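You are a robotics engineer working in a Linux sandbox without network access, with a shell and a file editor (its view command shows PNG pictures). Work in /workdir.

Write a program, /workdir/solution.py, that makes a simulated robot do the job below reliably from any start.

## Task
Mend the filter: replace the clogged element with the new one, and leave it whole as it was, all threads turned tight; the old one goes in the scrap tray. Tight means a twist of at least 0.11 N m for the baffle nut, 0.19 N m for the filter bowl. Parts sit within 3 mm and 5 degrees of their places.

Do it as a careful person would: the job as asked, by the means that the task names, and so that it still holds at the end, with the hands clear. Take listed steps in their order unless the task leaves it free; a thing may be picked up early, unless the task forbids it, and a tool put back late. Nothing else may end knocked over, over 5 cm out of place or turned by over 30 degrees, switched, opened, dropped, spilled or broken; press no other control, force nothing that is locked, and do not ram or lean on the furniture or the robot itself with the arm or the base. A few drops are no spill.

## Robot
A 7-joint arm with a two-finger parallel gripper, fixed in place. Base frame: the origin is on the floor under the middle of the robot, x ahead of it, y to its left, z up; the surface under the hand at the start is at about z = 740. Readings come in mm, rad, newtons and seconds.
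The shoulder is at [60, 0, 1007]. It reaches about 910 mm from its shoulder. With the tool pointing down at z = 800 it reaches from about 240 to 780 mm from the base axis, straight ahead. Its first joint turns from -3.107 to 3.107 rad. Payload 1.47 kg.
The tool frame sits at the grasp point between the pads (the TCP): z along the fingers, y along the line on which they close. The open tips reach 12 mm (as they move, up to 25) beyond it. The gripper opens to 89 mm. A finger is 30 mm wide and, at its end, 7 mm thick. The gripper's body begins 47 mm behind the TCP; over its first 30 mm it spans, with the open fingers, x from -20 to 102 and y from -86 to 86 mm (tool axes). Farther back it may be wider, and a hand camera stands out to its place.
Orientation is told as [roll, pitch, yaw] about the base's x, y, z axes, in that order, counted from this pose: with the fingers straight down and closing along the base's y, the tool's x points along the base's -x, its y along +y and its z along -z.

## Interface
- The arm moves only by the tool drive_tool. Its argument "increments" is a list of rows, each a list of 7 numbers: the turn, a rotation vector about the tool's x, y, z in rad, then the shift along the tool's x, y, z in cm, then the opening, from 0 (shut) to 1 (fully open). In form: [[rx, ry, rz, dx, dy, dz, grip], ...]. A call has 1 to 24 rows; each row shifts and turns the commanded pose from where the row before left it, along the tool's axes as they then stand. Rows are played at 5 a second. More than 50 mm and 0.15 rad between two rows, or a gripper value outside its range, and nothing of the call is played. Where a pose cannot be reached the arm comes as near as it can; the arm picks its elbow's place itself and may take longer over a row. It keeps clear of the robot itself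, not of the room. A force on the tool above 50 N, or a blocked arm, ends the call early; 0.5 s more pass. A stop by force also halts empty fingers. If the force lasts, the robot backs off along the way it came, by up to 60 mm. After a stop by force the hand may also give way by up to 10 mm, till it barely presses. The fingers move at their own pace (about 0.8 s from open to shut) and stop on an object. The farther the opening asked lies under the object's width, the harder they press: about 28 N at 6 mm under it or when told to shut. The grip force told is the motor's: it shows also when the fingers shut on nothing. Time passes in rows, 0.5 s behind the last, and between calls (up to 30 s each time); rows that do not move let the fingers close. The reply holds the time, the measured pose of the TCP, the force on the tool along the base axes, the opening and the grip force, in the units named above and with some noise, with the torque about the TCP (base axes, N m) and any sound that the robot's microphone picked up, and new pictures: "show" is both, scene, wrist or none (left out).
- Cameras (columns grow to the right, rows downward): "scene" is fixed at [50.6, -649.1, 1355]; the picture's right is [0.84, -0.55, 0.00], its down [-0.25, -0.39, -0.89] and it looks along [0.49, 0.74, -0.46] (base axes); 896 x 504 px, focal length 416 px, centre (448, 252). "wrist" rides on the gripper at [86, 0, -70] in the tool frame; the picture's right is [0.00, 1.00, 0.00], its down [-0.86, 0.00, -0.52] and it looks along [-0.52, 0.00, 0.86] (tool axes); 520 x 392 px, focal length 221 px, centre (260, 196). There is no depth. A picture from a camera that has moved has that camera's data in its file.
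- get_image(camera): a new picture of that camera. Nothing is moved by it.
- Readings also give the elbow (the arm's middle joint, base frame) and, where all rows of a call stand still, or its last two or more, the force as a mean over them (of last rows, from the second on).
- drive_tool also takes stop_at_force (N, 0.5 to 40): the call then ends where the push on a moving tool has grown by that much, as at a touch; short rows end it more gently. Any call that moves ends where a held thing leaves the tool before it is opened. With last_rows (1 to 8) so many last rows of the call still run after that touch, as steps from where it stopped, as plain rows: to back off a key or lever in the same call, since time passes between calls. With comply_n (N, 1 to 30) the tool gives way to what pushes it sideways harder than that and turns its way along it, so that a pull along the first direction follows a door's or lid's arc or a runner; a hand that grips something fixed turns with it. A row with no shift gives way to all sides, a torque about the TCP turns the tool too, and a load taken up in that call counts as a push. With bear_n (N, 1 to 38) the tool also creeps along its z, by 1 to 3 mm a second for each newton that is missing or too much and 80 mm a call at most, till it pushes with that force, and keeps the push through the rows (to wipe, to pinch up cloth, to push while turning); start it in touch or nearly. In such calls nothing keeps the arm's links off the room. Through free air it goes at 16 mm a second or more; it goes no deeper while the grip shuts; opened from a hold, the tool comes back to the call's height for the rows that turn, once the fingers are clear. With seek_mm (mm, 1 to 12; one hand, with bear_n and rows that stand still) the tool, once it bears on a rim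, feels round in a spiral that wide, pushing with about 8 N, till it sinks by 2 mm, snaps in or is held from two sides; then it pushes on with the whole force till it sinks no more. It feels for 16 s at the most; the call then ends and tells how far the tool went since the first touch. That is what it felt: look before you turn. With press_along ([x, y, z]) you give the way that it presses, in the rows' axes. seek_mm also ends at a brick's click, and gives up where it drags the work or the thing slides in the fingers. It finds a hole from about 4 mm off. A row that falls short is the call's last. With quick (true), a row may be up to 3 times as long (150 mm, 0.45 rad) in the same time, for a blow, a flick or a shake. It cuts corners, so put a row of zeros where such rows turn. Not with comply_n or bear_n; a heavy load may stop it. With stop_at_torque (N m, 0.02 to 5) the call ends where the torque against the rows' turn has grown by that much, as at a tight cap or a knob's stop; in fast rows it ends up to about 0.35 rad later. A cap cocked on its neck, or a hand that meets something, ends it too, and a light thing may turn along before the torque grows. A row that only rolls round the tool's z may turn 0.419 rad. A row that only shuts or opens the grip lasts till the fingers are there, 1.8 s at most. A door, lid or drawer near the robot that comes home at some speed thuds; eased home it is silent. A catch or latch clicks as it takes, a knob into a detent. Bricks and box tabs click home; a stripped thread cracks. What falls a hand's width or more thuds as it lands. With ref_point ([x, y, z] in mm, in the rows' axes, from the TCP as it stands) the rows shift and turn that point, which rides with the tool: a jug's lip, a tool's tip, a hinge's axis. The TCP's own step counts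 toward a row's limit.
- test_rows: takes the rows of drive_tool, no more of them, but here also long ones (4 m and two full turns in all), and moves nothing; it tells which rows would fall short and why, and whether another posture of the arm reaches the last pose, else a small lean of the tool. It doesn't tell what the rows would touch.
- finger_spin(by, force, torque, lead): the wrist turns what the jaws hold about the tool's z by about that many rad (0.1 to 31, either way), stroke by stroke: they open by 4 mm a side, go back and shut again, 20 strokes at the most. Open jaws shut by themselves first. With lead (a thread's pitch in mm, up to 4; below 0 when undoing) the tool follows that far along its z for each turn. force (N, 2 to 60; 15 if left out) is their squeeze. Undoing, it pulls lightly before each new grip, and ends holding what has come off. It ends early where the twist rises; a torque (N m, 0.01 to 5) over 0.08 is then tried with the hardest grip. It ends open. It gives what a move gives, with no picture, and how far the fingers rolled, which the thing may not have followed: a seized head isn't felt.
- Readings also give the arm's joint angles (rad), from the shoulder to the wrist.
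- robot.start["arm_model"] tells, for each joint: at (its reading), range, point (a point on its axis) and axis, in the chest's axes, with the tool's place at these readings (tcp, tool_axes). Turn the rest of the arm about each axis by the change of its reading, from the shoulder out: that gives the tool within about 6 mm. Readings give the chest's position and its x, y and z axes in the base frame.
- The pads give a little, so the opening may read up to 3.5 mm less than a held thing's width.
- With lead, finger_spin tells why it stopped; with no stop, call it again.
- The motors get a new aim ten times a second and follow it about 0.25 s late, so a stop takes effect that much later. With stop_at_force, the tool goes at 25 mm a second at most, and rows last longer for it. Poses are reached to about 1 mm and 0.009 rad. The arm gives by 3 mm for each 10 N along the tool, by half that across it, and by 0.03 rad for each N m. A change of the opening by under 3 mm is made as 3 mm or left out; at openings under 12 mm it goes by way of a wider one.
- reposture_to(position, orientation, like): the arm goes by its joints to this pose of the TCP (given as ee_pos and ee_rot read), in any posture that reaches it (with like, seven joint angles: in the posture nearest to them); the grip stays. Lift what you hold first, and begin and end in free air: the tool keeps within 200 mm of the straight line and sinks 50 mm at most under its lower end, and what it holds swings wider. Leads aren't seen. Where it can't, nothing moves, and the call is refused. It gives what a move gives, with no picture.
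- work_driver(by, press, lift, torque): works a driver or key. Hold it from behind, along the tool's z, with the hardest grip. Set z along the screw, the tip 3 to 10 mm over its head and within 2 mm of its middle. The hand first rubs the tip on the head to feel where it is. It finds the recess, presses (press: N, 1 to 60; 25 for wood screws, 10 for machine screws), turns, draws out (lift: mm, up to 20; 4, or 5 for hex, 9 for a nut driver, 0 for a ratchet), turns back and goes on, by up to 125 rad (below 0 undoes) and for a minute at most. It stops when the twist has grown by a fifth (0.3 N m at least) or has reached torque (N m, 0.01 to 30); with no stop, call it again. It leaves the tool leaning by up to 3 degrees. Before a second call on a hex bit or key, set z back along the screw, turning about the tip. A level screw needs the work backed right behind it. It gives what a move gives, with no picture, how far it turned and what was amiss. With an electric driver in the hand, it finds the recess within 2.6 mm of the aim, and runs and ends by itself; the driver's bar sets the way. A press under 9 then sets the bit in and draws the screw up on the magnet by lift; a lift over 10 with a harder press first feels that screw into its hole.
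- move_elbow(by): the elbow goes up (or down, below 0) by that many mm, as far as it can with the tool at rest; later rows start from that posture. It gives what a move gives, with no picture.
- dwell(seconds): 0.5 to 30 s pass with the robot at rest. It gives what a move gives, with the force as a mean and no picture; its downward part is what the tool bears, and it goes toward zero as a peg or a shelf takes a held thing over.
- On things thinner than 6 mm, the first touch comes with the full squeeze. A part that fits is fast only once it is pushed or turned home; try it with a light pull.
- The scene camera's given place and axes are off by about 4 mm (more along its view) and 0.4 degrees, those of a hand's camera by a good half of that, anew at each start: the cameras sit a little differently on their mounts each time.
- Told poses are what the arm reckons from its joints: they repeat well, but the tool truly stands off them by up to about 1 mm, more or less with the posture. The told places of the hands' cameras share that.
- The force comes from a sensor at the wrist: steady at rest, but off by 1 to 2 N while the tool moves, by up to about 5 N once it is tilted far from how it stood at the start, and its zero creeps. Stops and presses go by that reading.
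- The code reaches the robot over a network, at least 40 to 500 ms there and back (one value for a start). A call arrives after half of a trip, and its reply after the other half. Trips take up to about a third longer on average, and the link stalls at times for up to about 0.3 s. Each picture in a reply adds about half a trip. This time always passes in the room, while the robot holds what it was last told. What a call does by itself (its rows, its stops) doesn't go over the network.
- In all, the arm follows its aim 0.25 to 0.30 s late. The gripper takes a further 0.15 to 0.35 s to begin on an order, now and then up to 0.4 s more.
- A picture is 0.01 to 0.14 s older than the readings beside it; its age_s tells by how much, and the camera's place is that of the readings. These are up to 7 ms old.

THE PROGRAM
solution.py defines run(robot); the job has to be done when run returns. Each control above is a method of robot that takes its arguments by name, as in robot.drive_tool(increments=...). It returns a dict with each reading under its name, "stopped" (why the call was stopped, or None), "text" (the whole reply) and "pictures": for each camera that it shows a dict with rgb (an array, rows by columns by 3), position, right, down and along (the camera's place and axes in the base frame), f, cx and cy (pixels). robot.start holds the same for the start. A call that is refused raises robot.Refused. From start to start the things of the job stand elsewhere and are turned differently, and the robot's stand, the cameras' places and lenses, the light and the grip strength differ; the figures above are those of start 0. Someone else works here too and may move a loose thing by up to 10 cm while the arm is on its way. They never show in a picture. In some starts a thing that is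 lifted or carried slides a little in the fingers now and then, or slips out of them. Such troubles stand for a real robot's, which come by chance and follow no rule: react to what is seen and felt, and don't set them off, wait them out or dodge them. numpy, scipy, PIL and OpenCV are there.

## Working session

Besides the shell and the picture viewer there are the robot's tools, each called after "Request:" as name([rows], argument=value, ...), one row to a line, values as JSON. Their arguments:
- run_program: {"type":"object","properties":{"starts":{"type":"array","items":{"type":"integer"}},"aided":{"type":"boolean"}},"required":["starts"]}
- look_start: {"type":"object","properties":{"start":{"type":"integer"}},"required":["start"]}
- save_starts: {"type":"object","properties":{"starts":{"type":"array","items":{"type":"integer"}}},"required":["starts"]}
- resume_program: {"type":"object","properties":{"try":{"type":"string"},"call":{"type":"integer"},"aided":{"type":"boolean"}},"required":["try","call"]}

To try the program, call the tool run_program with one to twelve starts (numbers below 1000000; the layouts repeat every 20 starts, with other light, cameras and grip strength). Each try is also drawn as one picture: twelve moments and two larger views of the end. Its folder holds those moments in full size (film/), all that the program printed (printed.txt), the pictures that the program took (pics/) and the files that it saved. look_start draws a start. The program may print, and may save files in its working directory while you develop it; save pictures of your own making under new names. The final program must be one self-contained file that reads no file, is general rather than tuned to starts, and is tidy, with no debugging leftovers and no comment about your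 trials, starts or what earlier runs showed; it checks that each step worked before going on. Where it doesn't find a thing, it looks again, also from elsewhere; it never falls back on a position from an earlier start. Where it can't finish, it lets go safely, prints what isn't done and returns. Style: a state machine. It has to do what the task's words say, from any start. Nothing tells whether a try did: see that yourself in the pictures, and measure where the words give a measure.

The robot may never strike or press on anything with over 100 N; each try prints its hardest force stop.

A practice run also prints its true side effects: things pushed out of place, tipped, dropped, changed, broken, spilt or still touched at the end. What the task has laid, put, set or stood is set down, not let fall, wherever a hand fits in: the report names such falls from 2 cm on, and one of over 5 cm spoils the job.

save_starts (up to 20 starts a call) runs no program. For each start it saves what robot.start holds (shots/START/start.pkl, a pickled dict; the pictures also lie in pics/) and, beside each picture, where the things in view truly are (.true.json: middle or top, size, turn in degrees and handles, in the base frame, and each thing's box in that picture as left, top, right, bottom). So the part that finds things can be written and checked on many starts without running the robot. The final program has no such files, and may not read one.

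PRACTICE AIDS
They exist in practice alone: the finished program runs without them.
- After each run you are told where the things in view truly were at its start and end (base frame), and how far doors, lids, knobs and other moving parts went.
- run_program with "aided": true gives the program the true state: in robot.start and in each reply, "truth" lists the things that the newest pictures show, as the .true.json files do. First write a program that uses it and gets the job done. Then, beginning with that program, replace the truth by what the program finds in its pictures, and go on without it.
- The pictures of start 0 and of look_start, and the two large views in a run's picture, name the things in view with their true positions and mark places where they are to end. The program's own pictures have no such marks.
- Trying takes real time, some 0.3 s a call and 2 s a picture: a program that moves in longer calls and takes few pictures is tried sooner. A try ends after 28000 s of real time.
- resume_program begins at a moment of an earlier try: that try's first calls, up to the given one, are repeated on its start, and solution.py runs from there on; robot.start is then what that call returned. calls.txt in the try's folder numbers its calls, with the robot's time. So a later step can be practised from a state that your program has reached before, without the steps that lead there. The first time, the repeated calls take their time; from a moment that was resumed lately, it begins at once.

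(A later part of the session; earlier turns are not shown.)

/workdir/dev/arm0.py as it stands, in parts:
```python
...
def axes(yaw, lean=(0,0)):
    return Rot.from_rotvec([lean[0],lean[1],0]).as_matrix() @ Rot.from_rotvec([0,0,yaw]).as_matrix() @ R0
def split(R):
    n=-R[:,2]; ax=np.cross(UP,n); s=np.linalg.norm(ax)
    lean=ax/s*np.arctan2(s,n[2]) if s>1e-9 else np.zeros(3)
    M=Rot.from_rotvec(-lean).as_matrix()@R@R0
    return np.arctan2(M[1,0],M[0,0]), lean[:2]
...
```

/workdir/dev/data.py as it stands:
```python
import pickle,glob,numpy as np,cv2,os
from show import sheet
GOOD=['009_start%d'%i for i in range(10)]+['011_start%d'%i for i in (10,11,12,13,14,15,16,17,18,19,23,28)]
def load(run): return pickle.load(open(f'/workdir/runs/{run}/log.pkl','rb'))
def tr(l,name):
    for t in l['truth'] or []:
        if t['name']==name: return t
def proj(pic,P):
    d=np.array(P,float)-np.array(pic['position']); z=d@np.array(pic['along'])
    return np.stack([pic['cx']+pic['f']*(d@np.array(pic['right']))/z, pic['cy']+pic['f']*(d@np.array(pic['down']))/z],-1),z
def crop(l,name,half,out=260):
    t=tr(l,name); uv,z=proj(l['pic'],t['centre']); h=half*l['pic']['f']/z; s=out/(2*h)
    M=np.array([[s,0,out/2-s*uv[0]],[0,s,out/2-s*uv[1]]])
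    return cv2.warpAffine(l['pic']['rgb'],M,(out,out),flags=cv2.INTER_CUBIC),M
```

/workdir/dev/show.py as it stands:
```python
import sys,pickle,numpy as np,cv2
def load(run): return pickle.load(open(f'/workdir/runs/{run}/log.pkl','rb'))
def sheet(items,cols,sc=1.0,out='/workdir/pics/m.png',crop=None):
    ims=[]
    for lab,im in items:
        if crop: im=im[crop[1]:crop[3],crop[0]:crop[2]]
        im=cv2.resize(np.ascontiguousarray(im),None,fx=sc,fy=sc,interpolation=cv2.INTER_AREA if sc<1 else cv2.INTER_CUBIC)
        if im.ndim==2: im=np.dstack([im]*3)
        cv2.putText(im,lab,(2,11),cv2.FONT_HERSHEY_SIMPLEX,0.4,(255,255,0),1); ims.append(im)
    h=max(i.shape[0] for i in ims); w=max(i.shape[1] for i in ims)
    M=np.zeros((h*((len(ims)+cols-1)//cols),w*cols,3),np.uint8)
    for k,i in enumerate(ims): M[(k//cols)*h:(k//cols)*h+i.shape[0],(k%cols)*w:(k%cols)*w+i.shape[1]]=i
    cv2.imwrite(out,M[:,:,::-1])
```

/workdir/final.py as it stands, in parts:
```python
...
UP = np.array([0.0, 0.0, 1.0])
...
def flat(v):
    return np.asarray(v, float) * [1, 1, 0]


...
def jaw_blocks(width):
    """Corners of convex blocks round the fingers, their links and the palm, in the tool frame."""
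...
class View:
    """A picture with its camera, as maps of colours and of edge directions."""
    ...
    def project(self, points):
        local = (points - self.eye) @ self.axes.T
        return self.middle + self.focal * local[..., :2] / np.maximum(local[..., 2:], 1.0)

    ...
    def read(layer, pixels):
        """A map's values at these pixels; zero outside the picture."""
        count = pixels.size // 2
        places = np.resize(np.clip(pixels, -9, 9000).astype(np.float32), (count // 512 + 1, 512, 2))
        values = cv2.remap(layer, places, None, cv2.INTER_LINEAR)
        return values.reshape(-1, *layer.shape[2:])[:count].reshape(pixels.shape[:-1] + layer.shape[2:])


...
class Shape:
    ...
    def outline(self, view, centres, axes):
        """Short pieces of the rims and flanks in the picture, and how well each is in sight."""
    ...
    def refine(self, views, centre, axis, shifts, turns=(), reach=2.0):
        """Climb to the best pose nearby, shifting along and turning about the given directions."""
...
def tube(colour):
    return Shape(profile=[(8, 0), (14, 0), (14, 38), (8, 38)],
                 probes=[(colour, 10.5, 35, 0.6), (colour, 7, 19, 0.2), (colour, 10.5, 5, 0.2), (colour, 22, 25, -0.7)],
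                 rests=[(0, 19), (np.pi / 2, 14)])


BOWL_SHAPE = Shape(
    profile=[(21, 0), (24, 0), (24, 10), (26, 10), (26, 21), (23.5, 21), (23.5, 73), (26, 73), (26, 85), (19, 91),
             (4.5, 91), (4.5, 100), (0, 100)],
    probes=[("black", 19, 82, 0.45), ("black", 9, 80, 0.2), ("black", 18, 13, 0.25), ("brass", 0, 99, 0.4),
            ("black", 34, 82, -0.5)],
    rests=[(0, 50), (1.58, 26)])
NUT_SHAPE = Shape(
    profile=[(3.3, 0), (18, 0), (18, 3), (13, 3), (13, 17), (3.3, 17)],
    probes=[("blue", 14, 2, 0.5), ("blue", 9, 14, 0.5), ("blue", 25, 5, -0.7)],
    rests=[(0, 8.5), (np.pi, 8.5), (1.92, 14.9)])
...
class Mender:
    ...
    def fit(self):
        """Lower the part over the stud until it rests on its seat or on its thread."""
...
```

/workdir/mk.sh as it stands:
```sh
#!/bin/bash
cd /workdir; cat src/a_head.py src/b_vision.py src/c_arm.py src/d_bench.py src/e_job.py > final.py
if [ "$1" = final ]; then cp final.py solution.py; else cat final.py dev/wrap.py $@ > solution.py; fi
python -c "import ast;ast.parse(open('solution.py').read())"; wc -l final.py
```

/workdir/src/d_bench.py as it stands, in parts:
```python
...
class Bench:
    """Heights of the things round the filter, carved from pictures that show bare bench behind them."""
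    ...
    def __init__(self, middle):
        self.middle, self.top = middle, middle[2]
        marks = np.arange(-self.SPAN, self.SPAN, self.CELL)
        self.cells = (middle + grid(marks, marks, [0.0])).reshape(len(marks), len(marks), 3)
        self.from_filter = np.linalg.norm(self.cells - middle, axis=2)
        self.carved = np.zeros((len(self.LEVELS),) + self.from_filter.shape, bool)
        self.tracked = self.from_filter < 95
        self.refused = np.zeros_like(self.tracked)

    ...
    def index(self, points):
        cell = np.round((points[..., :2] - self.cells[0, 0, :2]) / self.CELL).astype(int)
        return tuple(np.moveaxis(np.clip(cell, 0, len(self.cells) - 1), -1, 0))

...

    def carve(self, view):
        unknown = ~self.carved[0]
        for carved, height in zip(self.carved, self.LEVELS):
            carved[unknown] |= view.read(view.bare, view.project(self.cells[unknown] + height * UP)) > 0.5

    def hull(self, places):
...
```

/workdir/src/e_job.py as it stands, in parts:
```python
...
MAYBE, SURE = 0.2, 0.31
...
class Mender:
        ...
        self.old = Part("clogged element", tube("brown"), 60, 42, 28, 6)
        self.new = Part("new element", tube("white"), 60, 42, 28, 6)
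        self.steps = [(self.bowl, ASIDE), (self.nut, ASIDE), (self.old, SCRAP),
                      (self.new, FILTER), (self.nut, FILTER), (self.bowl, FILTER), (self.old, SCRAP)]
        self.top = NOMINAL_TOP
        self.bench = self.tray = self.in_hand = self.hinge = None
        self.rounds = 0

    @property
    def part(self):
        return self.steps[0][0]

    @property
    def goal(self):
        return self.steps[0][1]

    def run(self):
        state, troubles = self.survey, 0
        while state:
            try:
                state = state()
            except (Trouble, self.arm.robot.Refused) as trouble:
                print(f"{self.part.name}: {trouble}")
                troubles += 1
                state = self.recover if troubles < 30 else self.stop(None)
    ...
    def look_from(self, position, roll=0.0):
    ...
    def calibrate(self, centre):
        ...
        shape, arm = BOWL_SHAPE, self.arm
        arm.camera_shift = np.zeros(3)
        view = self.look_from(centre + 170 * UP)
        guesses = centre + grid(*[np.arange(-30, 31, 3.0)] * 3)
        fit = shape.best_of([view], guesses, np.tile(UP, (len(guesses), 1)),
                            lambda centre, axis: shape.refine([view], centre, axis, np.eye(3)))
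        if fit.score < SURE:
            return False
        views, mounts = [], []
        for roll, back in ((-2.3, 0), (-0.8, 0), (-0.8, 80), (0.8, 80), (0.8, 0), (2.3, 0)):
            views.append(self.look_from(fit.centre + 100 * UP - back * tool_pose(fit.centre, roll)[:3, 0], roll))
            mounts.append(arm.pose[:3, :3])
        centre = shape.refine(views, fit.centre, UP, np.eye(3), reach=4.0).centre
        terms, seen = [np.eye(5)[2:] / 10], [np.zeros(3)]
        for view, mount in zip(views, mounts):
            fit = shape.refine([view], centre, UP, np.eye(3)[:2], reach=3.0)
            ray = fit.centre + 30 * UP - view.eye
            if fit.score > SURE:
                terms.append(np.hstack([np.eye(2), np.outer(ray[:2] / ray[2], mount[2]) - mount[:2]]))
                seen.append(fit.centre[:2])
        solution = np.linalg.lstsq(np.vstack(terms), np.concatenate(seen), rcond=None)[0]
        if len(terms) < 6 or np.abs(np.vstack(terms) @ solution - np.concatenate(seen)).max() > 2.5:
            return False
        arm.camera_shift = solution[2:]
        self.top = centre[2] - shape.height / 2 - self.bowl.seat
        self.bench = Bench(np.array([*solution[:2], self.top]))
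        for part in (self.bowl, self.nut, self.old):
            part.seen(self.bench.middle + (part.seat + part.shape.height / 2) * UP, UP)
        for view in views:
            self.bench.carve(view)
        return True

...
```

```bash
cd /workdir && cut -c1-260 runs/017_start0/trace.txt | head -70
```

```text
STATE survey:filter bowl set aside t=0 cpu 0
   #1 drive1 t=1 p[483.8, -120.0, 1102.5] r[0.0, 0.0, 0.0] F[0.0, 0.1, -0.1] w88.7 j[-1.1, -0.2, 0.7, 1.8, 0.1, 1.5, 2.8]
   #2 repos t=5 p[621.5, 143.5, 1099.8] r[0.0, -0.0, -2.89] F[0.0, 0.1, -0.2] w88.7 j[0.3, 0.4, -0.0, 1.1, -0.0, 1.6, 0.0]
   #3 drive2{'show': 'wrist'} t=6 p[621.5, 143.2, 1100.1] r[0.0, 0.0, -2.89] F[0.0, 0.1, 0.1] w88.7 j[0.3, 0.4, -0.0, 1.1, -0.0, 1.6, 0.0]
   #4 drive4 t=9 p[546.9, 249.7, 1099.9] r[0.0, 0.0, -2.67] F[0.3, 0.2, -0.2] w88.7 j[0.4, 0.3, 0.1, 1.3, -0.0, 1.5, 0.0]
   #5 drive3 t=10 p[547.0, 250.8, 1007.6] r[-0.0, 0.0, -2.66] F[0.3, 0.0, 0.0] w88.7 j[0.4, 0.2, 0.1, 1.6, -0.0, 1.3, 0.0]
   #6 drive2{'show': 'wrist'} t=12 p[547.3, 251.1, 1008.1] r[-0.0, 0.0, -2.66] F[0.1, 0.0, -0.1] w88.7 j[0.4, 0.2, 0.1, 1.6, -0.0, 1.3, 0.0]
   #7 drive18 t=17 p[549.4, 251.4, 1008.9] r[0.0, 0.0, -0.36] F[-0.1, 0.1, -0.1] w88.7 j[0.2, 0.3, 0.3, 1.6, -0.1, 1.3, -2.2]
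   #8 drive2 t=19 p[550.1, 251.7, 942.5] r[0.0, 0.0, -0.36] F[0.2, 0.3, 0.4] w88.7 j[0.2, 0.3, 0.3, 1.7, -0.1, 1.1, -2.2]
   #9 drive2{'show': 'wrist'} t=20 p[549.9, 251.8, 942.6] r[0.0, 0.0, -0.36] F[0.1, 0.2, 0.0] w88.7 j[0.2, 0.3, 0.3, 1.7, -0.1, 1.1, -2.2]
   #10 drive12 t=24 p[549.7, 251.8, 942.1] r[-0.0, 0.01, -1.87] F[-0.1, 0.3, 0.1] w88.7 j[0.3, 0.3, 0.2, 1.8, -0.0, 1.1, -0.8]
   #11 drive2{'show': 'wrist'} t=25 p[549.6, 251.9, 942.1] r[-0.0, 0.01, -1.87] F[-0.1, 0.2, 0.0] w88.7 j[0.3, 0.3, 0.2, 1.8, -0.0, 1.1, -0.8]
   #12 drive2 t=26 p[526.4, 175.1, 941.8] r[0.0, 0.01, -1.98] F[0.1, -0.3, 0.1] w88.7 j[0.2, 0.1, 0.1, 2.0, -0.0, 1.0, -0.8]
   #13 drive2{'show': 'wrist'} t=28 p[526.4, 174.9, 941.8] r[0.0, 0.0, -1.98] F[0.1, 0.2, 0.1] w88.7 j[0.2, 0.1, 0.1, 2.0, -0.0, 1.0, -0.8]
   #14 drive15 t=32 p[474.0, 277.2, 942.2] r[-0.0, 0.0, 2.93] F[0.1, 0.2, 0.0] w88.7 j[0.4, 0.1, 0.2, 2.0, -0.0, 1.0, 0.8]
   #15 drive2{'show': 'wrist'} t=33 p[474.1, 277.0, 942.4] r[-0.0, 0.0, 2.94] F[0.1, 0.2, 0.1] w88.7 j[0.4, 0.1, 0.2, 2.0, -0.0, 1.0, 0.8]
   #16 drive3 t=35 p[549.9, 251.2, 942.3] r[-0.0, 0.0, 2.82] F[0.3, 0.2, 0.0] w88.7 j[0.4, 0.3, 0.1, 1.7, -0.0, 1.1, 0.8]
   #17 drive2{'show': 'wrist'} t=36 p[549.4, 251.3, 942.2] r[-0.0, 0.0, 2.82] F[0.1, 0.1, 0.2] w88.7 j[0.4, 0.3, 0.1, 1.8, -0.0, 1.1, 0.8]
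   #18 drive12 t=40 p[549.4, 251.2, 941.9] r[-0.0, -0.0, 1.32] F[0.1, 0.0, 0.3] w88.7 j[0.5, 0.3, -0.1, 1.8, 0.0, 1.1, 2.3]
   #19 drive2{'show': 'wrist'} t=41 p[549.4, 251.3, 942.0] r[-0.0, -0.0, 1.32] F[0.1, 0.2, 0.3] w88.7 j[0.5, 0.3, -0.1, 1.8, 0.0, 1.1, 2.3]
  CAL False [547.2 250.6 838. ] None [0. 0. 0.] 
   #20 repos t=45 p[628.2, -115.9, 1099.6] r[-0.01, 0.0, 2.94] F[0.1, 0.1, 0.1] w88.7 j[-0.2, 0.4, -0.0, 1.1, 0.0, 1.6, -0.0]
   #21 drive2{'show': 'wrist'} t=47 p[628.4, -115.5, 1099.4] r[-0.0, 0.0, 2.94] F[0.0, 0.1, 0.0] w88.7 j[-0.2, 0.4, -0.0, 1.1, 0.0, 1.6, -0.0]
   #22 repos t=50 p[504.9, 372.8, 1100.3] r[0.0, -0.0, -2.44] F[0.1, 0.3, 0.0] w88.7 j[0.7, 0.4, 0.0, 1.1, -0.0, 1.6, 0.0]
   #23 drive2{'show': 'wrist'} t=52 p[503.7, 373.6, 1100.1] r[0.0, -0.0, -2.44] F[0.5, 0.2, 0.2] w88.7 j[0.7, 0.4, 0.0, 1.1, -0.0, 1.6, 0.0]
   #24 drive4 t=55 p[545.8, 249.7, 1099.6] r[-0.0, 0.0, -2.67] F[-0.2, 0.4, 0.3] w88.7 j[0.5, 0.3, -0.1, 1.3, 0.0, 1.5, -0.0]
   #25 drive3 t=56 p[546.3, 249.3, 1007.8] r[-0.0, 0.0, -2.67] F[-0.1, 0.1, 0.2] w88.7 j[0.5, 0.2, -0.0, 1.6, 0.0, 1.3, -0.0]
   #26 drive2{'show': 'wrist'} t=57 p[546.2, 249.5, 1007.6] r[-0.0, 0.0, -2.67] F[0.1, 0.3, 0.1] w88.7 j[0.5, 0.2, -0.0, 1.6, 0.0, 1.3, -0.0]
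   #27 drive18 t=63 p[547.7, 250.9, 1008.0] r[0.0, 0.0, -0.37] F[0.1, 0.3, 0.1] w88.7 j[0.3, 0.2, 0.2, 1.6, -0.0, 1.3, -2.3]
   #28 drive2 t=64 p[547.4, 250.6, 937.4] r[0.0, 0.0, -0.37] F[0.3, 0.2, -0.2] w88.7 j[0.4, 0.3, 0.1, 1.8, -0.0, 1.1, -2.3]
   #29 drive2{'show': 'wrist'} t=66 p[547.4, 250.6, 938.2] r[0.0, 0.0, -0.37] F[0.3, 0.2, -0.1] w88.7 j[0.4, 0.3, 0.1, 1.8, -0.0, 1.1, -2.3]
   #30 drive12 t=69 p[547.5, 251.1, 937.9] r[0.0, 0.0, -1.87] F[-0.1, 0.2, 0.1] w88.7 j[0.5, 0.3, -0.0, 1.8, 0.0, 1.1, -0.8]
   #31 drive2{'show': 'wrist'} t=70 p[547.6, 251.3, 937.8] r[0.0, 0.0, -1.87] F[0.1, 0.1, 0.1] w88.7 j[0.5, 0.3, -0.0, 1.8, 0.0, 1.1, -0.8]
   #32 drive3 t=72 p[523.4, 174.1, 938.3] r[0.0, 0.0, -1.98] F[0.2, 0.2, -0.3] w88.7 j[0.4, 0.1, -0.1, 2.0, 0.0, 1.0, -0.8]
   #33 drive2{'show': 'wrist'} t=74 p[523.8, 174.3, 938.3] r[0.0, 0.0, -1.98] F[0.2, 0.4, -0.1] w88.7 j[0.4, 0.1, -0.1, 2.0, 0.0, 1.0, -0.8]
   #34 drive15 t=78 p[472.2, 276.9, 937.5] r[-0.0, 0.01, 2.93] F[0.0, 0.2, 0.2] w88.7 j[0.6, 0.1, -0.0, 2.0, -0.0, 1.0, 0.8]
   #35 drive2{'show': 'wrist'} t=79 p[472.4, 276.6, 937.6] r[-0.0, 0.01, 2.93] F[0.2, 0.1, 0.1] w88.7 j[0.6, 0.1, -0.0, 2.0, -0.0, 1.0, 0.8]
   #36 drive2 t=80 p[548.1, 251.0, 938.8] r[-0.0, 0.0, 2.81] F[0.1, 0.4, 0.6] w88.7 j[0.5, 0.3, -0.1, 1.8, 0.0, 1.1, 0.8]
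   #37 drive2{'show': 'wrist'} t=82 p[547.5, 250.7, 938.2] r[-0.0, 0.0, 2.81] F[0.0, 0.3, 0.2] w88.7 j[0.5, 0.3, -0.1, 1.8, 0.0, 1.1, 0.8]
   #38 drive12 t=85 p[548.4, 251.0, 938.4] r[-0.0, -0.0, 1.31] F[0.2, 0.0, 0.0] w88.7 j[0.7, 0.3, -0.3, 1.8, 0.1, 1.1, 2.2]
   #39 drive2{'show': 'wrist'} t=87 p[548.4, 250.8, 938.2] r[-0.0, -0.0, 1.31] F[0.2, 0.2, -0.1] w88.7 j[0.7, 0.3, -0.3, 1.8, 0.1, 1.1, 2.2]
  CAL False [546.6 249.4 838. ] None [0. 0. 0.] 
   #40 repos t=91 p[521.2, -351.5, 1099.1] r[-0.01, 0.0, 2.49] F[-0.1, 0.3, 0.1] w88.7 j[-0.6, 0.4, -0.0, 1.1, 0.0, 1.6, -0.0]
   #41 drive2{'show': 'wrist'} t=92 p[521.5, -351.1, 1099.4] r[-0.0, 0.0, 2.49] F[-0.1, 0.3, 0.0] w88.7 j[-0.6, 0.4, -0.0, 1.1, 0.0, 1.6, -0.0]
   #42 repos t=97 p[297.8, 528.8, 1100.8] r[0.0, 0.0, -1.99] F[0.2, 0.2, 0.1] w88.7 j[1.2, 0.4, -0.0, 1.1, 0.0, 1.6, -0.0]
   #43 drive2{'show': 'wrist'} t=99 p[296.7, 529.9, 1099.3] r[0.0, -0.0, -1.99] F[0.1, 0.3, 0.1] w88.7 j[1.2, 0.4, -0.0, 1.1, 0.0, 1.6, -0.0]
   #44 repos t=103 p[322.6, -516.9, 1100.4] r[0.0, 0.0, 2.04] F[0.0, 0.2, 0.2] w88.7 j[-1.1, 0.4, -0.0, 1.1, 0.0, 1.6, -0.0]
   #45 drive2{'show': 'wrist'} t=105 p[323.0, -516.8, 1100.5] r[0.0, 0.0, 2.04] F[0.1, 0.2, 0.3] w88.7 j[-1.1, 0.4, -0.0, 1.1, 0.0, 1.6, -0.0]
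   #46 repos t=110 p[43.8, 579.8, 1100.2] r[0.0, -0.0, -1.54] F[0.1, 0.1, 0.3] w88.7 j[1.6, 0.4, 0.1, 1.1, -0.0, 1.6, 0.0]
   #47 drive2{'show': 'wrist'} t=112 p[43.0, 579.6, 1099.8] r[0.0, -0.0, -1.54] F[0.1, 0.4, 0.1] w88.7 j[1.6, 0.4, 0.1, 1.1, -0.0, 1.6, 0.0]
   #48 drive1 t=114 p[42.5, 579.6, 1100.0] r[0.0, -0.0, -1.54] F[-0.1, 0.2, 0.1] w88.7 j[1.6, 0.4, 0.1, 1.1, -0.0, 1.6, 0.0]
END t=114 cpu 9
```

```bash
cd /workdir/dev && cat > rep.py <<'E'
import sys,time,pickle
from show import sheet
exec(open('/workdir/final.py').read())
np.set_printoptions(suppress=True,precision=2,linewidth=200)
def load(run):
    L=pickle.load(open(f'/workdir/runs/{run}/log.pkl','rb'))
    for l in L:
        if l['pic']['rgb'].ndim<3: l['pic']['rgb']=cv2.imdecode(l['pic']['rgb'],1)
    return L
def byn(L): return {l['n']:l for l in L}
def tr(l,name):
    for t in l['truth'] or []:
        if t['name']==name: return t
def view(l,shift=None):
    s=l.get('shift',np.zeros(3)) if shift is None else np.array(shift,float)
    return View(l['pic'],[b@l['R'].T+l['p'] for b in jaw_blocks(l['width'])] if l['cam']=='wrist' else [],l['R']@s)
SH={'filter bowl':BOWL_SHAPE,'baffle nut':NUT_SHAPE,'new element':tube('white'),'clogged element':tube('brown')}
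def overlay(l,v,S,fit,half=None,out=300,gain=1.5):
    half=half or max(S.radius,S.height/2)*1.5
    uv=v.project(fit.centre); h=half*v.focal/((fit.centre-v.eye)@v.axes[2]); s=out/(2*h)
    M=np.array([[s,0,out/2-s*uv[0]],[0,s,out/2-s*uv[1]]])
    im=cv2.warpAffine(l['pic']['rgb'],M,(out,out),flags=cv2.INTER_CUBIC); im=np.uint8(np.clip(im*gain,0,255))
    P,sh=S.outline(v,fit.centre[None],fit.axis[None])
    for p in P[0][sh[0]>0.4].mean(1):
        q=M@[*p,1]; cv2.circle(im,tuple(np.int32(np.round(q*8))),9,(255,255,0),-1,cv2.LINE_AA,3)
    return im
E
cat > t1.py <<'E'
from rep import *
L=byn(load('017_start0')); S=BOWL_SHAPE
ls=[L[n] for n in (9,11,13,15,17,19)]; V=[view(l) for l in ls]
f=S.refine(V,np.array([549.7,251.5,842.]),UP,np.eye(3),reach=4.0); print(f)
it=[]
for l,v in zip(ls,V):
    g=S.refine([v],f.centre,UP,np.eye(3)[:2],reach=3.0); print(g, S.refine([v],f.centre,UP,np.eye(3),reach=3.0)); it.append(('%d %.2f'%(l['n'],g.score),overlay(l,v,S,g,out=400)))
sheet(it,3)
E
python t1.py
```

```text
Fit(centre=array([550.7 , 248.  , 842.12]), axis=array([0., 0., 1.]), score=np.float64(0.1044845722580139))
Fit(centre=array([551.08, 248.19, 842.12]), axis=array([0., 0., 1.]), score=np.float64(0.30250681751483155)) Fit(centre=array([553.33, 246.69, 836.69]), axis=array([0., 0., 1.]), score=np.float64(0.4189538071803274))
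Fit(centre=array([549.76, 250.25, 842.12]), axis=array([0., 0., 1.]), score=np.float64(0.299219102157332)) Fit(centre=array([548.26, 247.06, 836.88]), axis=array([0., 0., 1.]), score=np.float64(0.4048402685051876))
Fit(centre=array([549.2 , 248.56, 842.12]), axis=array([0., 0., 1.]), score=np.float64(0.11719171176326756)) Fit(centre=array([549.2 , 248.38, 839.69]), axis=array([0., 0., 1.]), score=np.float64(0.20471556363883206))
Fit(centre=array([549.58, 251.94, 842.12]), axis=array([0., 0., 1.]), score=np.float64(0.16252219300594012)) Fit(centre=array([549.76, 251.94, 839.31]), axis=array([0., 0., 1.]), score=np.float64(0.19190175386560143))
Fit(centre=array([550.33, 251.94, 842.12]), axis=array([0., 0., 1.]), score=np.float64(0.2978246314078047)) Fit(centre=array([548.83, 252.5 , 837.25]), axis=array([0., 0., 1.]), score=np.float64(0.419966541097838))
Fit(centre=array([552.95, 250.06, 842.12]), axis=array([0., 0., 1.]), score=np.float64(0.30306711910052964)) Fit(centre=array([553.51, 251.94, 837.06]), axis=array([0., 0., 1.]), score=np.float64(0.4354868949794741))
```

View /workdir/pics/m.png

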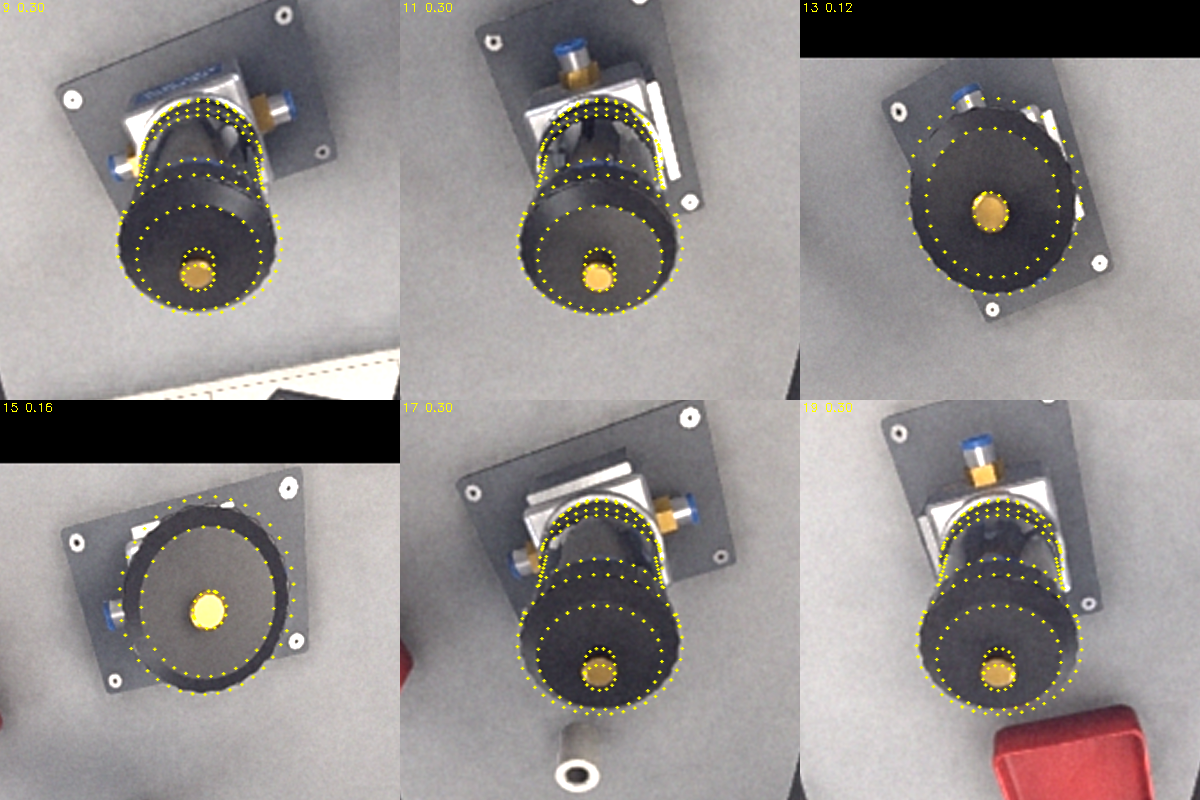

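```bash
cd /workdir/dev && cat > t2.py <<'E'
from rep import *
L=byn(load('017_start0')); S=BOWL_SHAPE
for ns in ((9,11,13,15,17,19),(29,31,33,35,37,39)):
    ls=[L[n] for n in ns]; V=[view(l) for l in ls]
    F=[S.refine([v],np.array([549.7,251.5,840.]),UP,np.eye(3),reach=3.0) for v in V]
    ob=[0,1,4,5]
    A=np.vstack([np.hstack([np.eye(2),-ls[i]['R'][:2,:2]]) for i in ob]); b=np.concatenate([F[i].centre[:2] for i in ob])
    x=np.linalg.lstsq(A,b,rcond=None)[0]; print('oblique',x,A@x-b,[round(f.centre[2],2) for f in F])
    A=np.vstack([np.hstack([np.eye(2),-ls[i]['R'][:2,:2]]) for i in (2,3)]); b=np.concatenate([F[i].centre[:2] for i in (2,3)])
    for i in (2,3): print(' topdown shift',-(F[i].centre-[*x[:2],0])[:2]@ls[i]['R'][:2,:2])
E
python t2.py; python -c "
import pickle;c=pickle.load(open('cal.pkl','rb'));print(c['009_start0'])"
```

```text
oblique [550.98 249.52   3.18   1.94] [-0.19 -0.04 -0.    0.05 -0.   -0.26  0.19  0.25] [np.float64(836.62), np.float64(836.81), np.float64(835.5), np.float64(840.19), np.float64(836.81), np.float64(837.19)]
 topdown shift [2.73 1.86]
 topdown shift [1.55 2.08]
oblique [551.15 249.94   2.38   1.98] [-0.24  0.42 -0.21 -0.62  0.41  0.15  0.04  0.05] [np.float64(836.81), np.float64(838.69), np.float64(835.88), np.float64(839.06), np.float64(837.38), np.float64(837.56)]
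 topdown shift [3.34 2.17]
 topdown shift [2.2  2.47]
[ 3.49664334  1.13926085 -1.483095    1.46324677 -2.69399671  2.34177427]
```

```bash
cd /workdir/dev && cat > t3.py <<'E'
from data import *
exec(open('/workdir/final.py').read())
it=[]
for r in ['009_start6','011_start16']:
    L=load(r)
    for i,l in enumerate(L[:8]):
        v=View(l['pic'],[b@l['R'].T+l['p'] for b in jaw_blocks(l['width'])])
        it.append((r+' %d'%i,np.uint8(l['pic']['rgb']*(1-0.4*v.bare[...,None]*[1,0,1]))))
sheet(it,4,0.7)
E
python t3.py
```

```text
(no output)
```

View /workdir/pics/m.png

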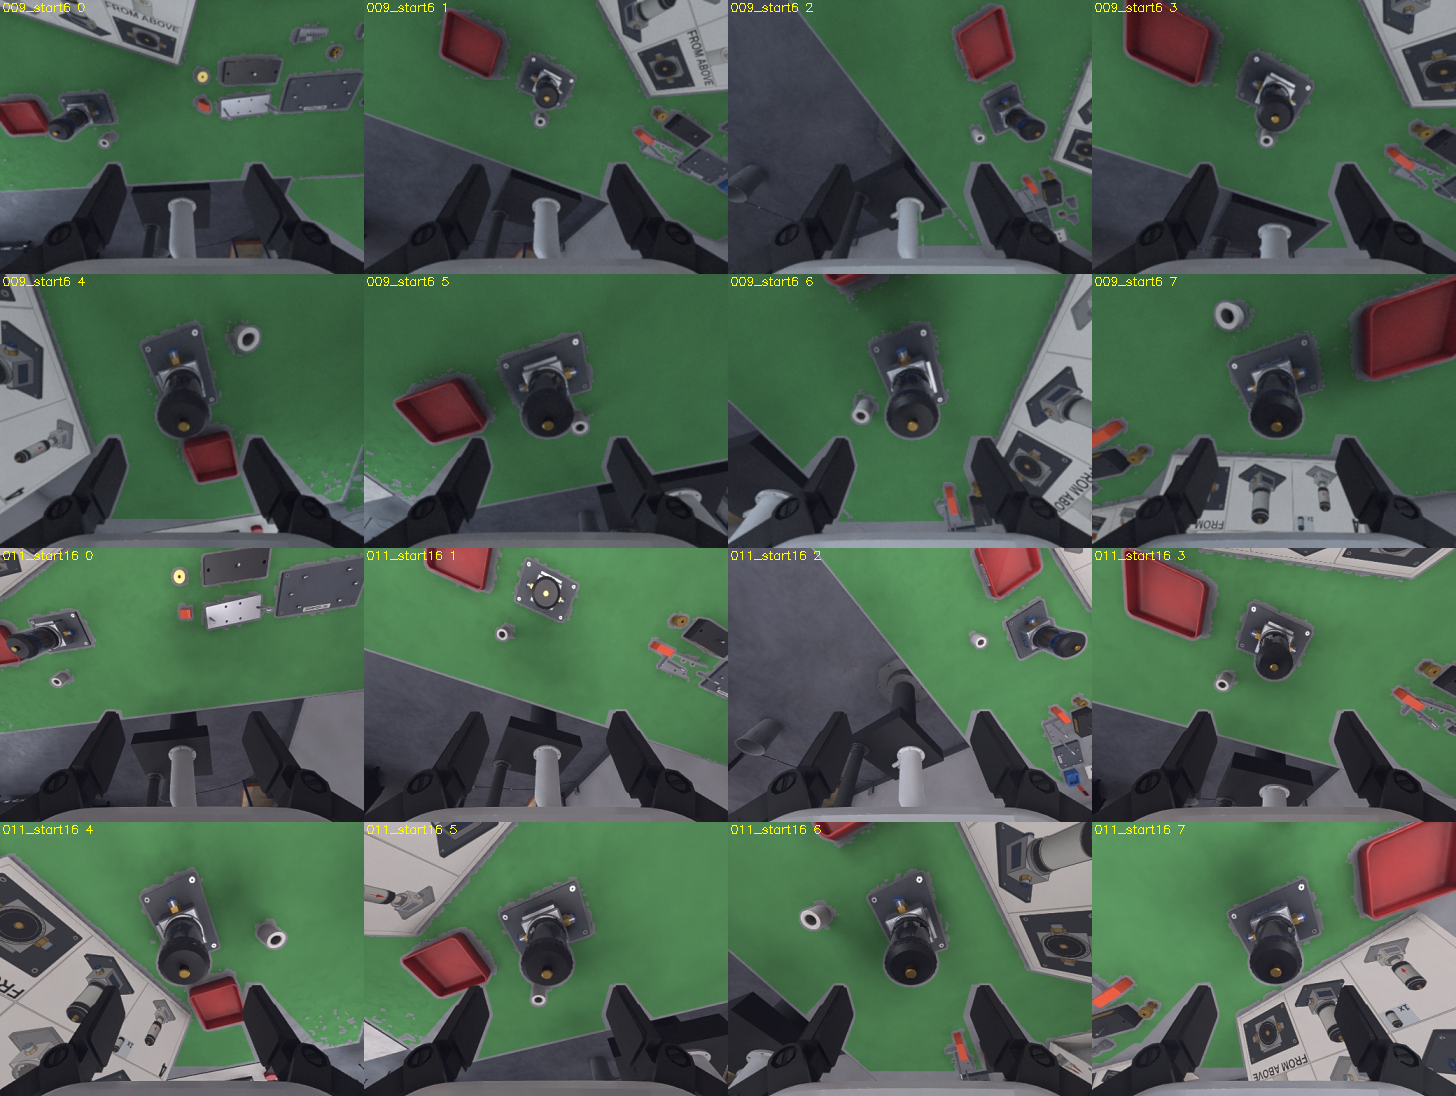

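```bash
cd /workdir && python - <<'E'
import re
s=open('src/e_job.py').read()
a=s.index("        views, mounts = [], []\n"); b=s.index("        self.bench = Bench(")
s=s[:a]+'''        views, mounts = [], []
        for roll in (-2.5, -1.5, -0.5, 0.5, 1.5, 2.5):
            views.append(self.look_from(fit.centre + 100 * UP, roll))
            mounts.append(np.hstack([np.eye(2), -arm.pose[:2, :2]]))
        fits = [shape.refine([view], fit.centre, UP, np.eye(3), reach=3.0) for view in views]
        height = np.median([fit.centre[2] for fit in fits])
        fits = [shape.refine([view], flat(fit.centre) + height * UP, UP, np.eye(3)[:2]) for view, fit in zip(views, fits)]
        terms = np.array([mount for mount, fit in zip(mounts, fits) if fit.score > SURE]).reshape(-1, 4)
        seen = np.ravel([fit.centre[:2] for fit in fits if fit.score > SURE])
        solution = np.linalg.lstsq(terms, seen, rcond=None)[0]
        if len(seen) < 8 or np.abs(terms @ solution - seen).max() > 2:
            return False
        arm.camera_shift = np.array([*solution[2:], 0.0])
        self.top = height - shape.height / 2 - self.bowl.seat
'''+s[b:]
open('src/e_job.py','w').write(s)
s=open('src/d_bench.py').read()
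s=s.replace('''        self.carved = np.zeros((len(self.LEVELS),) + self.from_filter.shape, bool)
''','''        self.sightings = np.zeros((len(self.LEVELS),) + self.from_filter.shape, int)
''')
s=s.replace('''    def carve(self, view):
        unknown = ~self.carved[0]
        for carved, height in zip(self.carved, self.LEVELS):
            carved[unknown] |= view.read(view.bare, view.project(self.cells[unknown] + height * UP)) > 0.5
''','''    @property
    def carved(self):
        return self.sightings > 1

    def carve(self, view):
        unknown = ~self.carved[0]
        for sightings, height in zip(self.sightings, self.LEVELS):
            sightings[unknown] += view.read(view.bare, view.project(self.cells[unknown] + height * UP)) > 0.5
''')
open('src/d_bench.py','w').write(s)
E
./mk.sh
```

```text
1157 final.py
```

Request:
run_program(starts=[0], aided=true)

```text
start 0: the program ran to its end; ended at 308 s after 159 calls; force stops 0; side effects: none; picture: runs/018_start0/film.png
truly, at the start (base frame, mm): new element middle [407.0, 313.0, 759.0], turned 60.0 degrees; baffle nut middle [550.0, 250.0, 846.0], turned -90.0 degrees; filter bowl middle [550.0, 250.0, 838.0], turned -90.0 degrees; clogged element middle [550.0, 250.0, 819.0], turned -90.0 degrees; scrap top [545.0, 450.0, 744.0], turned -90.0 degrees; gripper finger middle [550.0, -98.0, 770.0], turned -90.0 degrees; arm plate middle [530.0, -220.0, 780.0], turned -87.0 degrees; knurled nut middle [625.0, -95.0, 755.0], turned -90.0 degrees; servo drive middle [625.0, -220.0, 764.0], turned -92.0 degrees
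truly, at the end (base frame, mm): new element middle [407.0, 313.0, 759.0], turned 60.0 degrees; baffle nut middle [550.0, 250.0, 846.0], turned -90.0 degrees; filter bowl middle [550.0, 250.0, 838.0], turned -90.0 degrees; clogged element middle [550.0, 250.0, 819.0], turned -90.0 degrees; scrap top [545.0, 450.0, 744.0], turned -90.0 degrees; leaflet middle [838.0, 240.0, 873.0], turned -97.0 degrees; scrap tray middle [545.0, 450.0, 755.0], turned -90.0 degrees
filter bowl: the arm fell short
filter bowl: the arm fell short
filter bowl: the arm fell short
filter bowl: the arm fell short
filter bowl: the arm fell short
filter bowl: the arm fell short
filter bowl: the arm fell short
filter bowl: the arm fell short
filter bowl: the arm fell short
filter bowl: the arm fell short
filter bowl: the arm fell short
filter bowl: the arm fell short
filter bowl: the arm fell short
filter bowl: the arm fell short
filter bowl: the arm fell short
filter bowl: the arm fell short
filter bowl: the arm fell short
filter bowl: the arm fell short
filter bowl: the arm fell short
filter bowl: the arm fell short
filter bowl: the arm fell short
filter bowl: the arm fell short
filter bowl: the arm fell short
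filter bowl: the arm fell short
filter bowl: the arm fell short
filter bowl: the arm fell short
filter bowl: the arm fell short
filter bowl: the arm fell short
filter bowl: the arm fell short
filter bowl: the arm fell short
Stopped, as too much went wrong. Not done: filter bowl set aside; baffle nut set aside; clogged element put in the scrap tray; new element fitted; baffle nut fitted; filter bowl fitted.
```

```bash
cd /workdir && cut -c1-220 runs/018_start0/trace.txt | sed -n 18,50p
```

```text
   #17 drive2{'show': 'wrist'} t=36 p[547.1, 249.7, 937.2] r[0.01, 0.0, 2.12] F[0.1, 0.2, 0.0] w88.7 j[0.5, 0.3, -0.1, 1.8, 0.0, 1.1, 1.5]
   #18 drive8 t=39 p[547.2, 250.2, 937.4] r[0.0, 0.01, 1.11] F[-0.1, 0.0, 0.3] w88.7 j[0.6, 0.3, -0.2, 1.8, 0.1, 1.1, 2.5]
   #19 drive2{'show': 'wrist'} t=40 p[547.1, 250.2, 937.5] r[0.0, 0.01, 1.11] F[0.1, 0.3, 0.1] w88.7 j[0.6, 0.3, -0.2, 1.8, 0.1, 1.1, 2.5]
  CAL True [547.2 250.6 838. ] [551.  249.7 739.2] [2.9 1.9 0. ] err [ 1.  -0.3 -0.8] tilt 0
STATE map_bench:filter bowl set aside t=40 cpu 4
   #20 drive9 t=44 p[546.1, 250.6, 1099.0] r[-0.0, 0.0, 1.11] F[-0.3, 0.0, -0.5] w88.7 j[0.6, 0.3, -0.2, 1.3, 0.0, 1.6, 2.5]
   #21 drive23 t=50 p[640.7, 12.3, 1100.0] r[0.0, 0.0, -3.12] F[0.0, 0.2, 0.0] w88.7 j[0.1, 0.4, -0.2, 1.1, 0.1, 1.6, -0.0]
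   #22 drive2{'show': 'wrist'} t=51 p[640.7, 12.3, 1100.0] r[0.0, 0.0, -3.12] F[-0.1, 0.2, 0.1] w88.7 j[0.1, 0.4, -0.2, 1.1, 0.1, 1.6, -0.0]
   #23 drive7 t=54 p[630.5, 265.7, 1098.5] r[0.0, 0.0, -2.71] F[0.1, 0.0, 0.1] w88.7 j[0.4, 0.9, -0.0, 0.4, 0.0, 1.9, -0.0] out of reach, approached as far as the arm can=row 7 (row 7: the arm is stretched; short by 25.0
TROUBLE the arm fell short
STATE recover:filter bowl set aside t=54 cpu 4
   #24 drive1{'stop_at_force': 15} t=55 p[630.5, 265.5, 1098.7] r[0.0, 0.0, -2.71] F[0.0, 0.2, 0.2] w88.7 j[0.4, 0.9, -0.0, 0.4, 0.0, 1.9, -0.0]
STATE map_bench:filter bowl set aside t=55 cpu 4
   #25 drive7 t=57 p[639.6, 12.0, 1099.2] r[-0.0, 0.0, -3.12] F[0.1, 0.3, 0.2] w88.7 j[0.1, 0.4, -0.2, 1.1, 0.1, 1.6, -0.0]
   #26 drive2{'show': 'wrist'} t=59 p[639.6, 11.8, 1099.5] r[-0.0, 0.0, -3.12] F[0.0, 0.4, 0.0] w88.7 j[0.1, 0.4, -0.2, 1.1, 0.1, 1.6, -0.0]
   #27 drive7 t=62 p[629.1, 269.6, 1097.9] r[0.0, 0.0, -2.7] F[-0.1, 0.3, 0.0] w88.7 j[0.4, 0.8, 0.0, 0.4, 0.0, 1.9, 0.0] out of reach, approached as far as the arm can=row 7 (row 7: the arm is stretched; short by 21.0 m
TROUBLE the arm fell short
STATE recover:filter bowl set aside t=62 cpu 4
   #28 drive1{'stop_at_force': 15} t=63 p[629.2, 268.9, 1098.1] r[-0.0, -0.0, -2.7] F[0.0, 0.2, -0.1] w88.7 j[0.4, 0.8, 0.0, 0.4, 0.0, 1.9, 0.0]
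STATE map_bench:filter bowl set aside t=63 cpu 4
   #29 drive1 t=64 p[629.2, 268.8, 1099.2] r[-0.0, 0.0, -2.7] F[0.0, 0.2, -0.2] w88.7 j[0.4, 0.8, 0.0, 0.4, 0.0, 1.9, 0.0]
   #30 drive7 t=66 p[638.6, 11.4, 1099.3] r[-0.01, -0.0, -3.12] F[0.1, 0.5, -0.3] w88.7 j[0.1, 0.4, -0.1, 1.1, 0.1, 1.6, -0.0]
   #31 drive2{'show': 'wrist'} t=67 p[639.1, 11.3, 1099.3] r[-0.0, -0.0, -3.12] F[0.2, 0.3, -0.2] w88.7 j[0.1, 0.4, -0.1, 1.1, 0.1, 1.6, -0.0]
   #32 drive7 t=71 p[632.4, 263.3, 1097.6] r[0.0, 0.0, -2.72] F[0.2, 0.2, 0.0] w88.7 j[0.4, 0.8, 0.0, 0.5, -0.0, 1.8, 0.0] out of reach, approached as far as the arm can=row 7 (row 7: the arm is stretched; short by 27.0 
TROUBLE the arm fell short
STATE recover:filter bowl set aside t=71 cpu 4
   #33 drive1{'stop_at_force': 15} t=72 p[632.4, 263.3, 1097.6] r[0.0, 0.0, -2.72] F[0.1, 0.3, 0.1] w88.7 j[0.4, 0.8, 0.0, 0.5, -0.0, 1.8, 0.0]
STATE map_bench:filter bowl set aside t=72 cpu 4
   #34 drive1 t=73 p[631.8, 262.6, 1098.9] r[0.0, 0.0, -2.72] F[0.1, 0.3, 0.2] w88.7 j[0.4, 0.8, 0.0, 0.5, -0.0, 1.8, 0.0]
   #35 drive7 t=76 p[640.8, 13.1, 1099.9] r[0.0, 0.0, -3.12] F[0.1, 0.2, 0.2] w88.7 j[0.1, 0.4, -0.1, 1.1, 0.0, 1.6, -0.0]
   #36 drive2{'show': 'wrist'} t=78 p[640.2, 12.0, 1099.5] r[0.0, 0.0, -3.12] F[0.0, 0.2, -0.1] w88.7 j[0.1, 0.4, -0.1, 1.1, 0.0, 1.6, -0.0]
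   #37 drive7 t=81 p[629.3, 269.9, 1098.1] r[0.0, 0.0, -2.7] F[0.0, 0.2, 0.0] w88.7 j[0.4, 0.8, 0.0, 0.4, -0.0, 1.9, 0.0] out of reach, approached as far as the arm can=row 7 (row 7: the arm is stretched; short by 21.0 m
TROUBLE the arm fell short
```

```bash
cd /workdir/dev && cat > t4.py <<'E'
import pickle,json,glob,numpy as np
from data import *
for r in GOOD:
    s=r.split('start')[1]
    L=load(r); T={}
    for l in L[:4]:
        for t in l['truth'] or []: T.setdefault(t['name'],t)
    try: st=pickle.load(open(f'/workdir/shots/{s}/start.pkl','rb')); ch=st['chest position'],st['arm_model']['joints'][1]['point'] if 'joints' in st['arm_model'] else ''
    except Exception as e: ch=e
    f=np.array(T['filter bowl']['centre']); t=np.array(T['scrap']['top']); n=np.array(T['new element']['centre'])
    R=lambda p:int(np.hypot(p[0]-60,p[1]))
    print(r,f,R(f),t,R(t),n,R(n),ch)
print(st['arm_model'])
E
python t4.py
```

```text
009_start0 [550. 250. 838.] 550 [545. 450. 744.] 661 [407. 313. 759.] 467 ([0.1, 0.1, 1007.0], '')
009_start1 [550. 200. 838.] 529 [545. 400. 744.] 628 [400. 171. 759.] 380 ([-0.0, 0.0, 1007.0], '')
009_start2 [650. -50. 838.] 592 [645. 150. 744.] 603 [719.  26. 759.] 659 ([-0.1, -0.0, 1007.0], '')
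009_start3 [424. 495. 838.] 614 [279. 633. 744.] 669 [485. 250. 759.] 493 ([0.1, -0.0, 1006.8], '')
009_start4 [600. 200. 838.] 575 [595. 400. 744.] 668 [671.  61. 759.] 614 ([-0.1, -0.1, 1006.8], '')
009_start5 [600. 250. 838.] 595 [595. 450. 744.] 699 [525. 111. 759.] 478 ([-0.1, 0.1, 1007.1], '')
009_start6 [550. 250. 838.] 550 [545. 450. 744.] 661 [450. 220. 759.] 447 ([-0.1, -0.0, 1007.1], '')
009_start7 [650. 250. 838.] 640 [645. 450. 744.] 738 [494. 327. 759.] 543 ([0.1, 0.1, 1006.9], '')
009_start8 [550. 150. 838.] 512 [545. 350. 744.] 598 [630. 166. 759.] 593 ([0.1, -0.1, 1006.9], '')
009_start9 [550. 350. 838.] 602 [545. 550. 744.] 733 [401. 299. 759.] 453 ([0.1, 0.1, 1007.0], '')
011_start10 [550. 200. 838.] 529 [447. 158. 744.] 418 [608. 300. 759.] 624 ([0.0, 0.0, 1007.0], '')
011_start11 [550. 300. 838.] 574 [545. 500. 744.] 696 [584. 129. 759.] 539 ([-0.2, -0.0, 1007.0], '')
011_start12 [550. 150. 838.] 512 [545. 350. 744.] 598 [626.  86. 759.] 572 ([0.0, -0.1, 1007.1], '')
011_start13 [600. 250. 838.] 595 [595. 450. 744.] 699 [503.  67. 759.] 448 ([0.2, 0.0, 1007.0], '')
011_start14 [550. 300. 838.] 574 [545. 500. 744.] 696 [475. 364. 759.] 552 ([0.1, -0.0, 1007.0], '')
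011_start15 [550. 200. 838.] 529 [545. 400. 744.] 628 [449. -15. 759.] 389 ([0.1, -0.2, 1007.2], '')
011_start16 [650. 250. 838.] 640 [645. 450. 744.] 738 [521. 320. 759.] 561 ([-0.0, -0.0, 1007.0], '')
011_start17 [550. 250. 838.] 550 [545. 450. 744.] 661 [382. 197. 759.] 377 ([0.0, -0.1, 1007.0], '')
011_start18 [600. 250. 838.] 595 [595. 450. 744.] 699 [506. 114. 759.] 460 ([0.0, -0.0, 1007.0], '')
011_start19 [600. 300. 838.] 617 [595. 500. 744.] 732 [515.  89. 759.] 463 ([0.2, 0.0, 1007.1], '')
011_start23 [424. 495. 838.] 614 [279. 633. 744.] 669 [485. 250. 759.] 493 [Errno 2] No such file or directory: '/workdir/shots/23/start.pkl'
011_start28 [550. 150. 838.] 512 [545. 350. 744.] 598 [630. 166. 759.] 593 [Errno 2] No such file or directory: '/workdir/shots/28/start.pkl'
{'at': [0.747, -0.24539, -0.05411, 1.97693, -0.01431, 1.41023, -2.44643], 'range': [[-3.05433, 3.05433], [-2.02458, 2.05949], [-3.05433, 3.05433], [-0.05236, 3.15905], [-3.05433, 3.05433], [-1.65806, 3.10669], [-3.05433, 3.05433]], 'point': [[60.0, 0.0, 0.0], [60.0, 0.0, 0.0], [7.8, -48.4, 284.2], [47.0, -15.9, 297.0], [316.5, 208.2, 318.5], [316.5, 208.2, 318.5], [374.8, 256.9, 221.4]], 'axis': [[0.0, 0.0, 1.0], [-0.6795, 0.7337, 0.0], [-0.1782, -0.1651, 0.97], [-0.64, 0.7683, 0.0132], [0.757, 0.6333, -0.1605], [-0.6418, 0.7669, -0.001], [0.0002, -0.0011, -1.0]], 'slides': [False, False, False, False, False, False, False], 'tcp': [374.8, 256.7, 71.6], 'tool_axes': [[-1.0, -0.0017, -0.0002], [-0.0017, 1.0, -0.0011], [0.0002, -0.0011, -1.0]]}
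```

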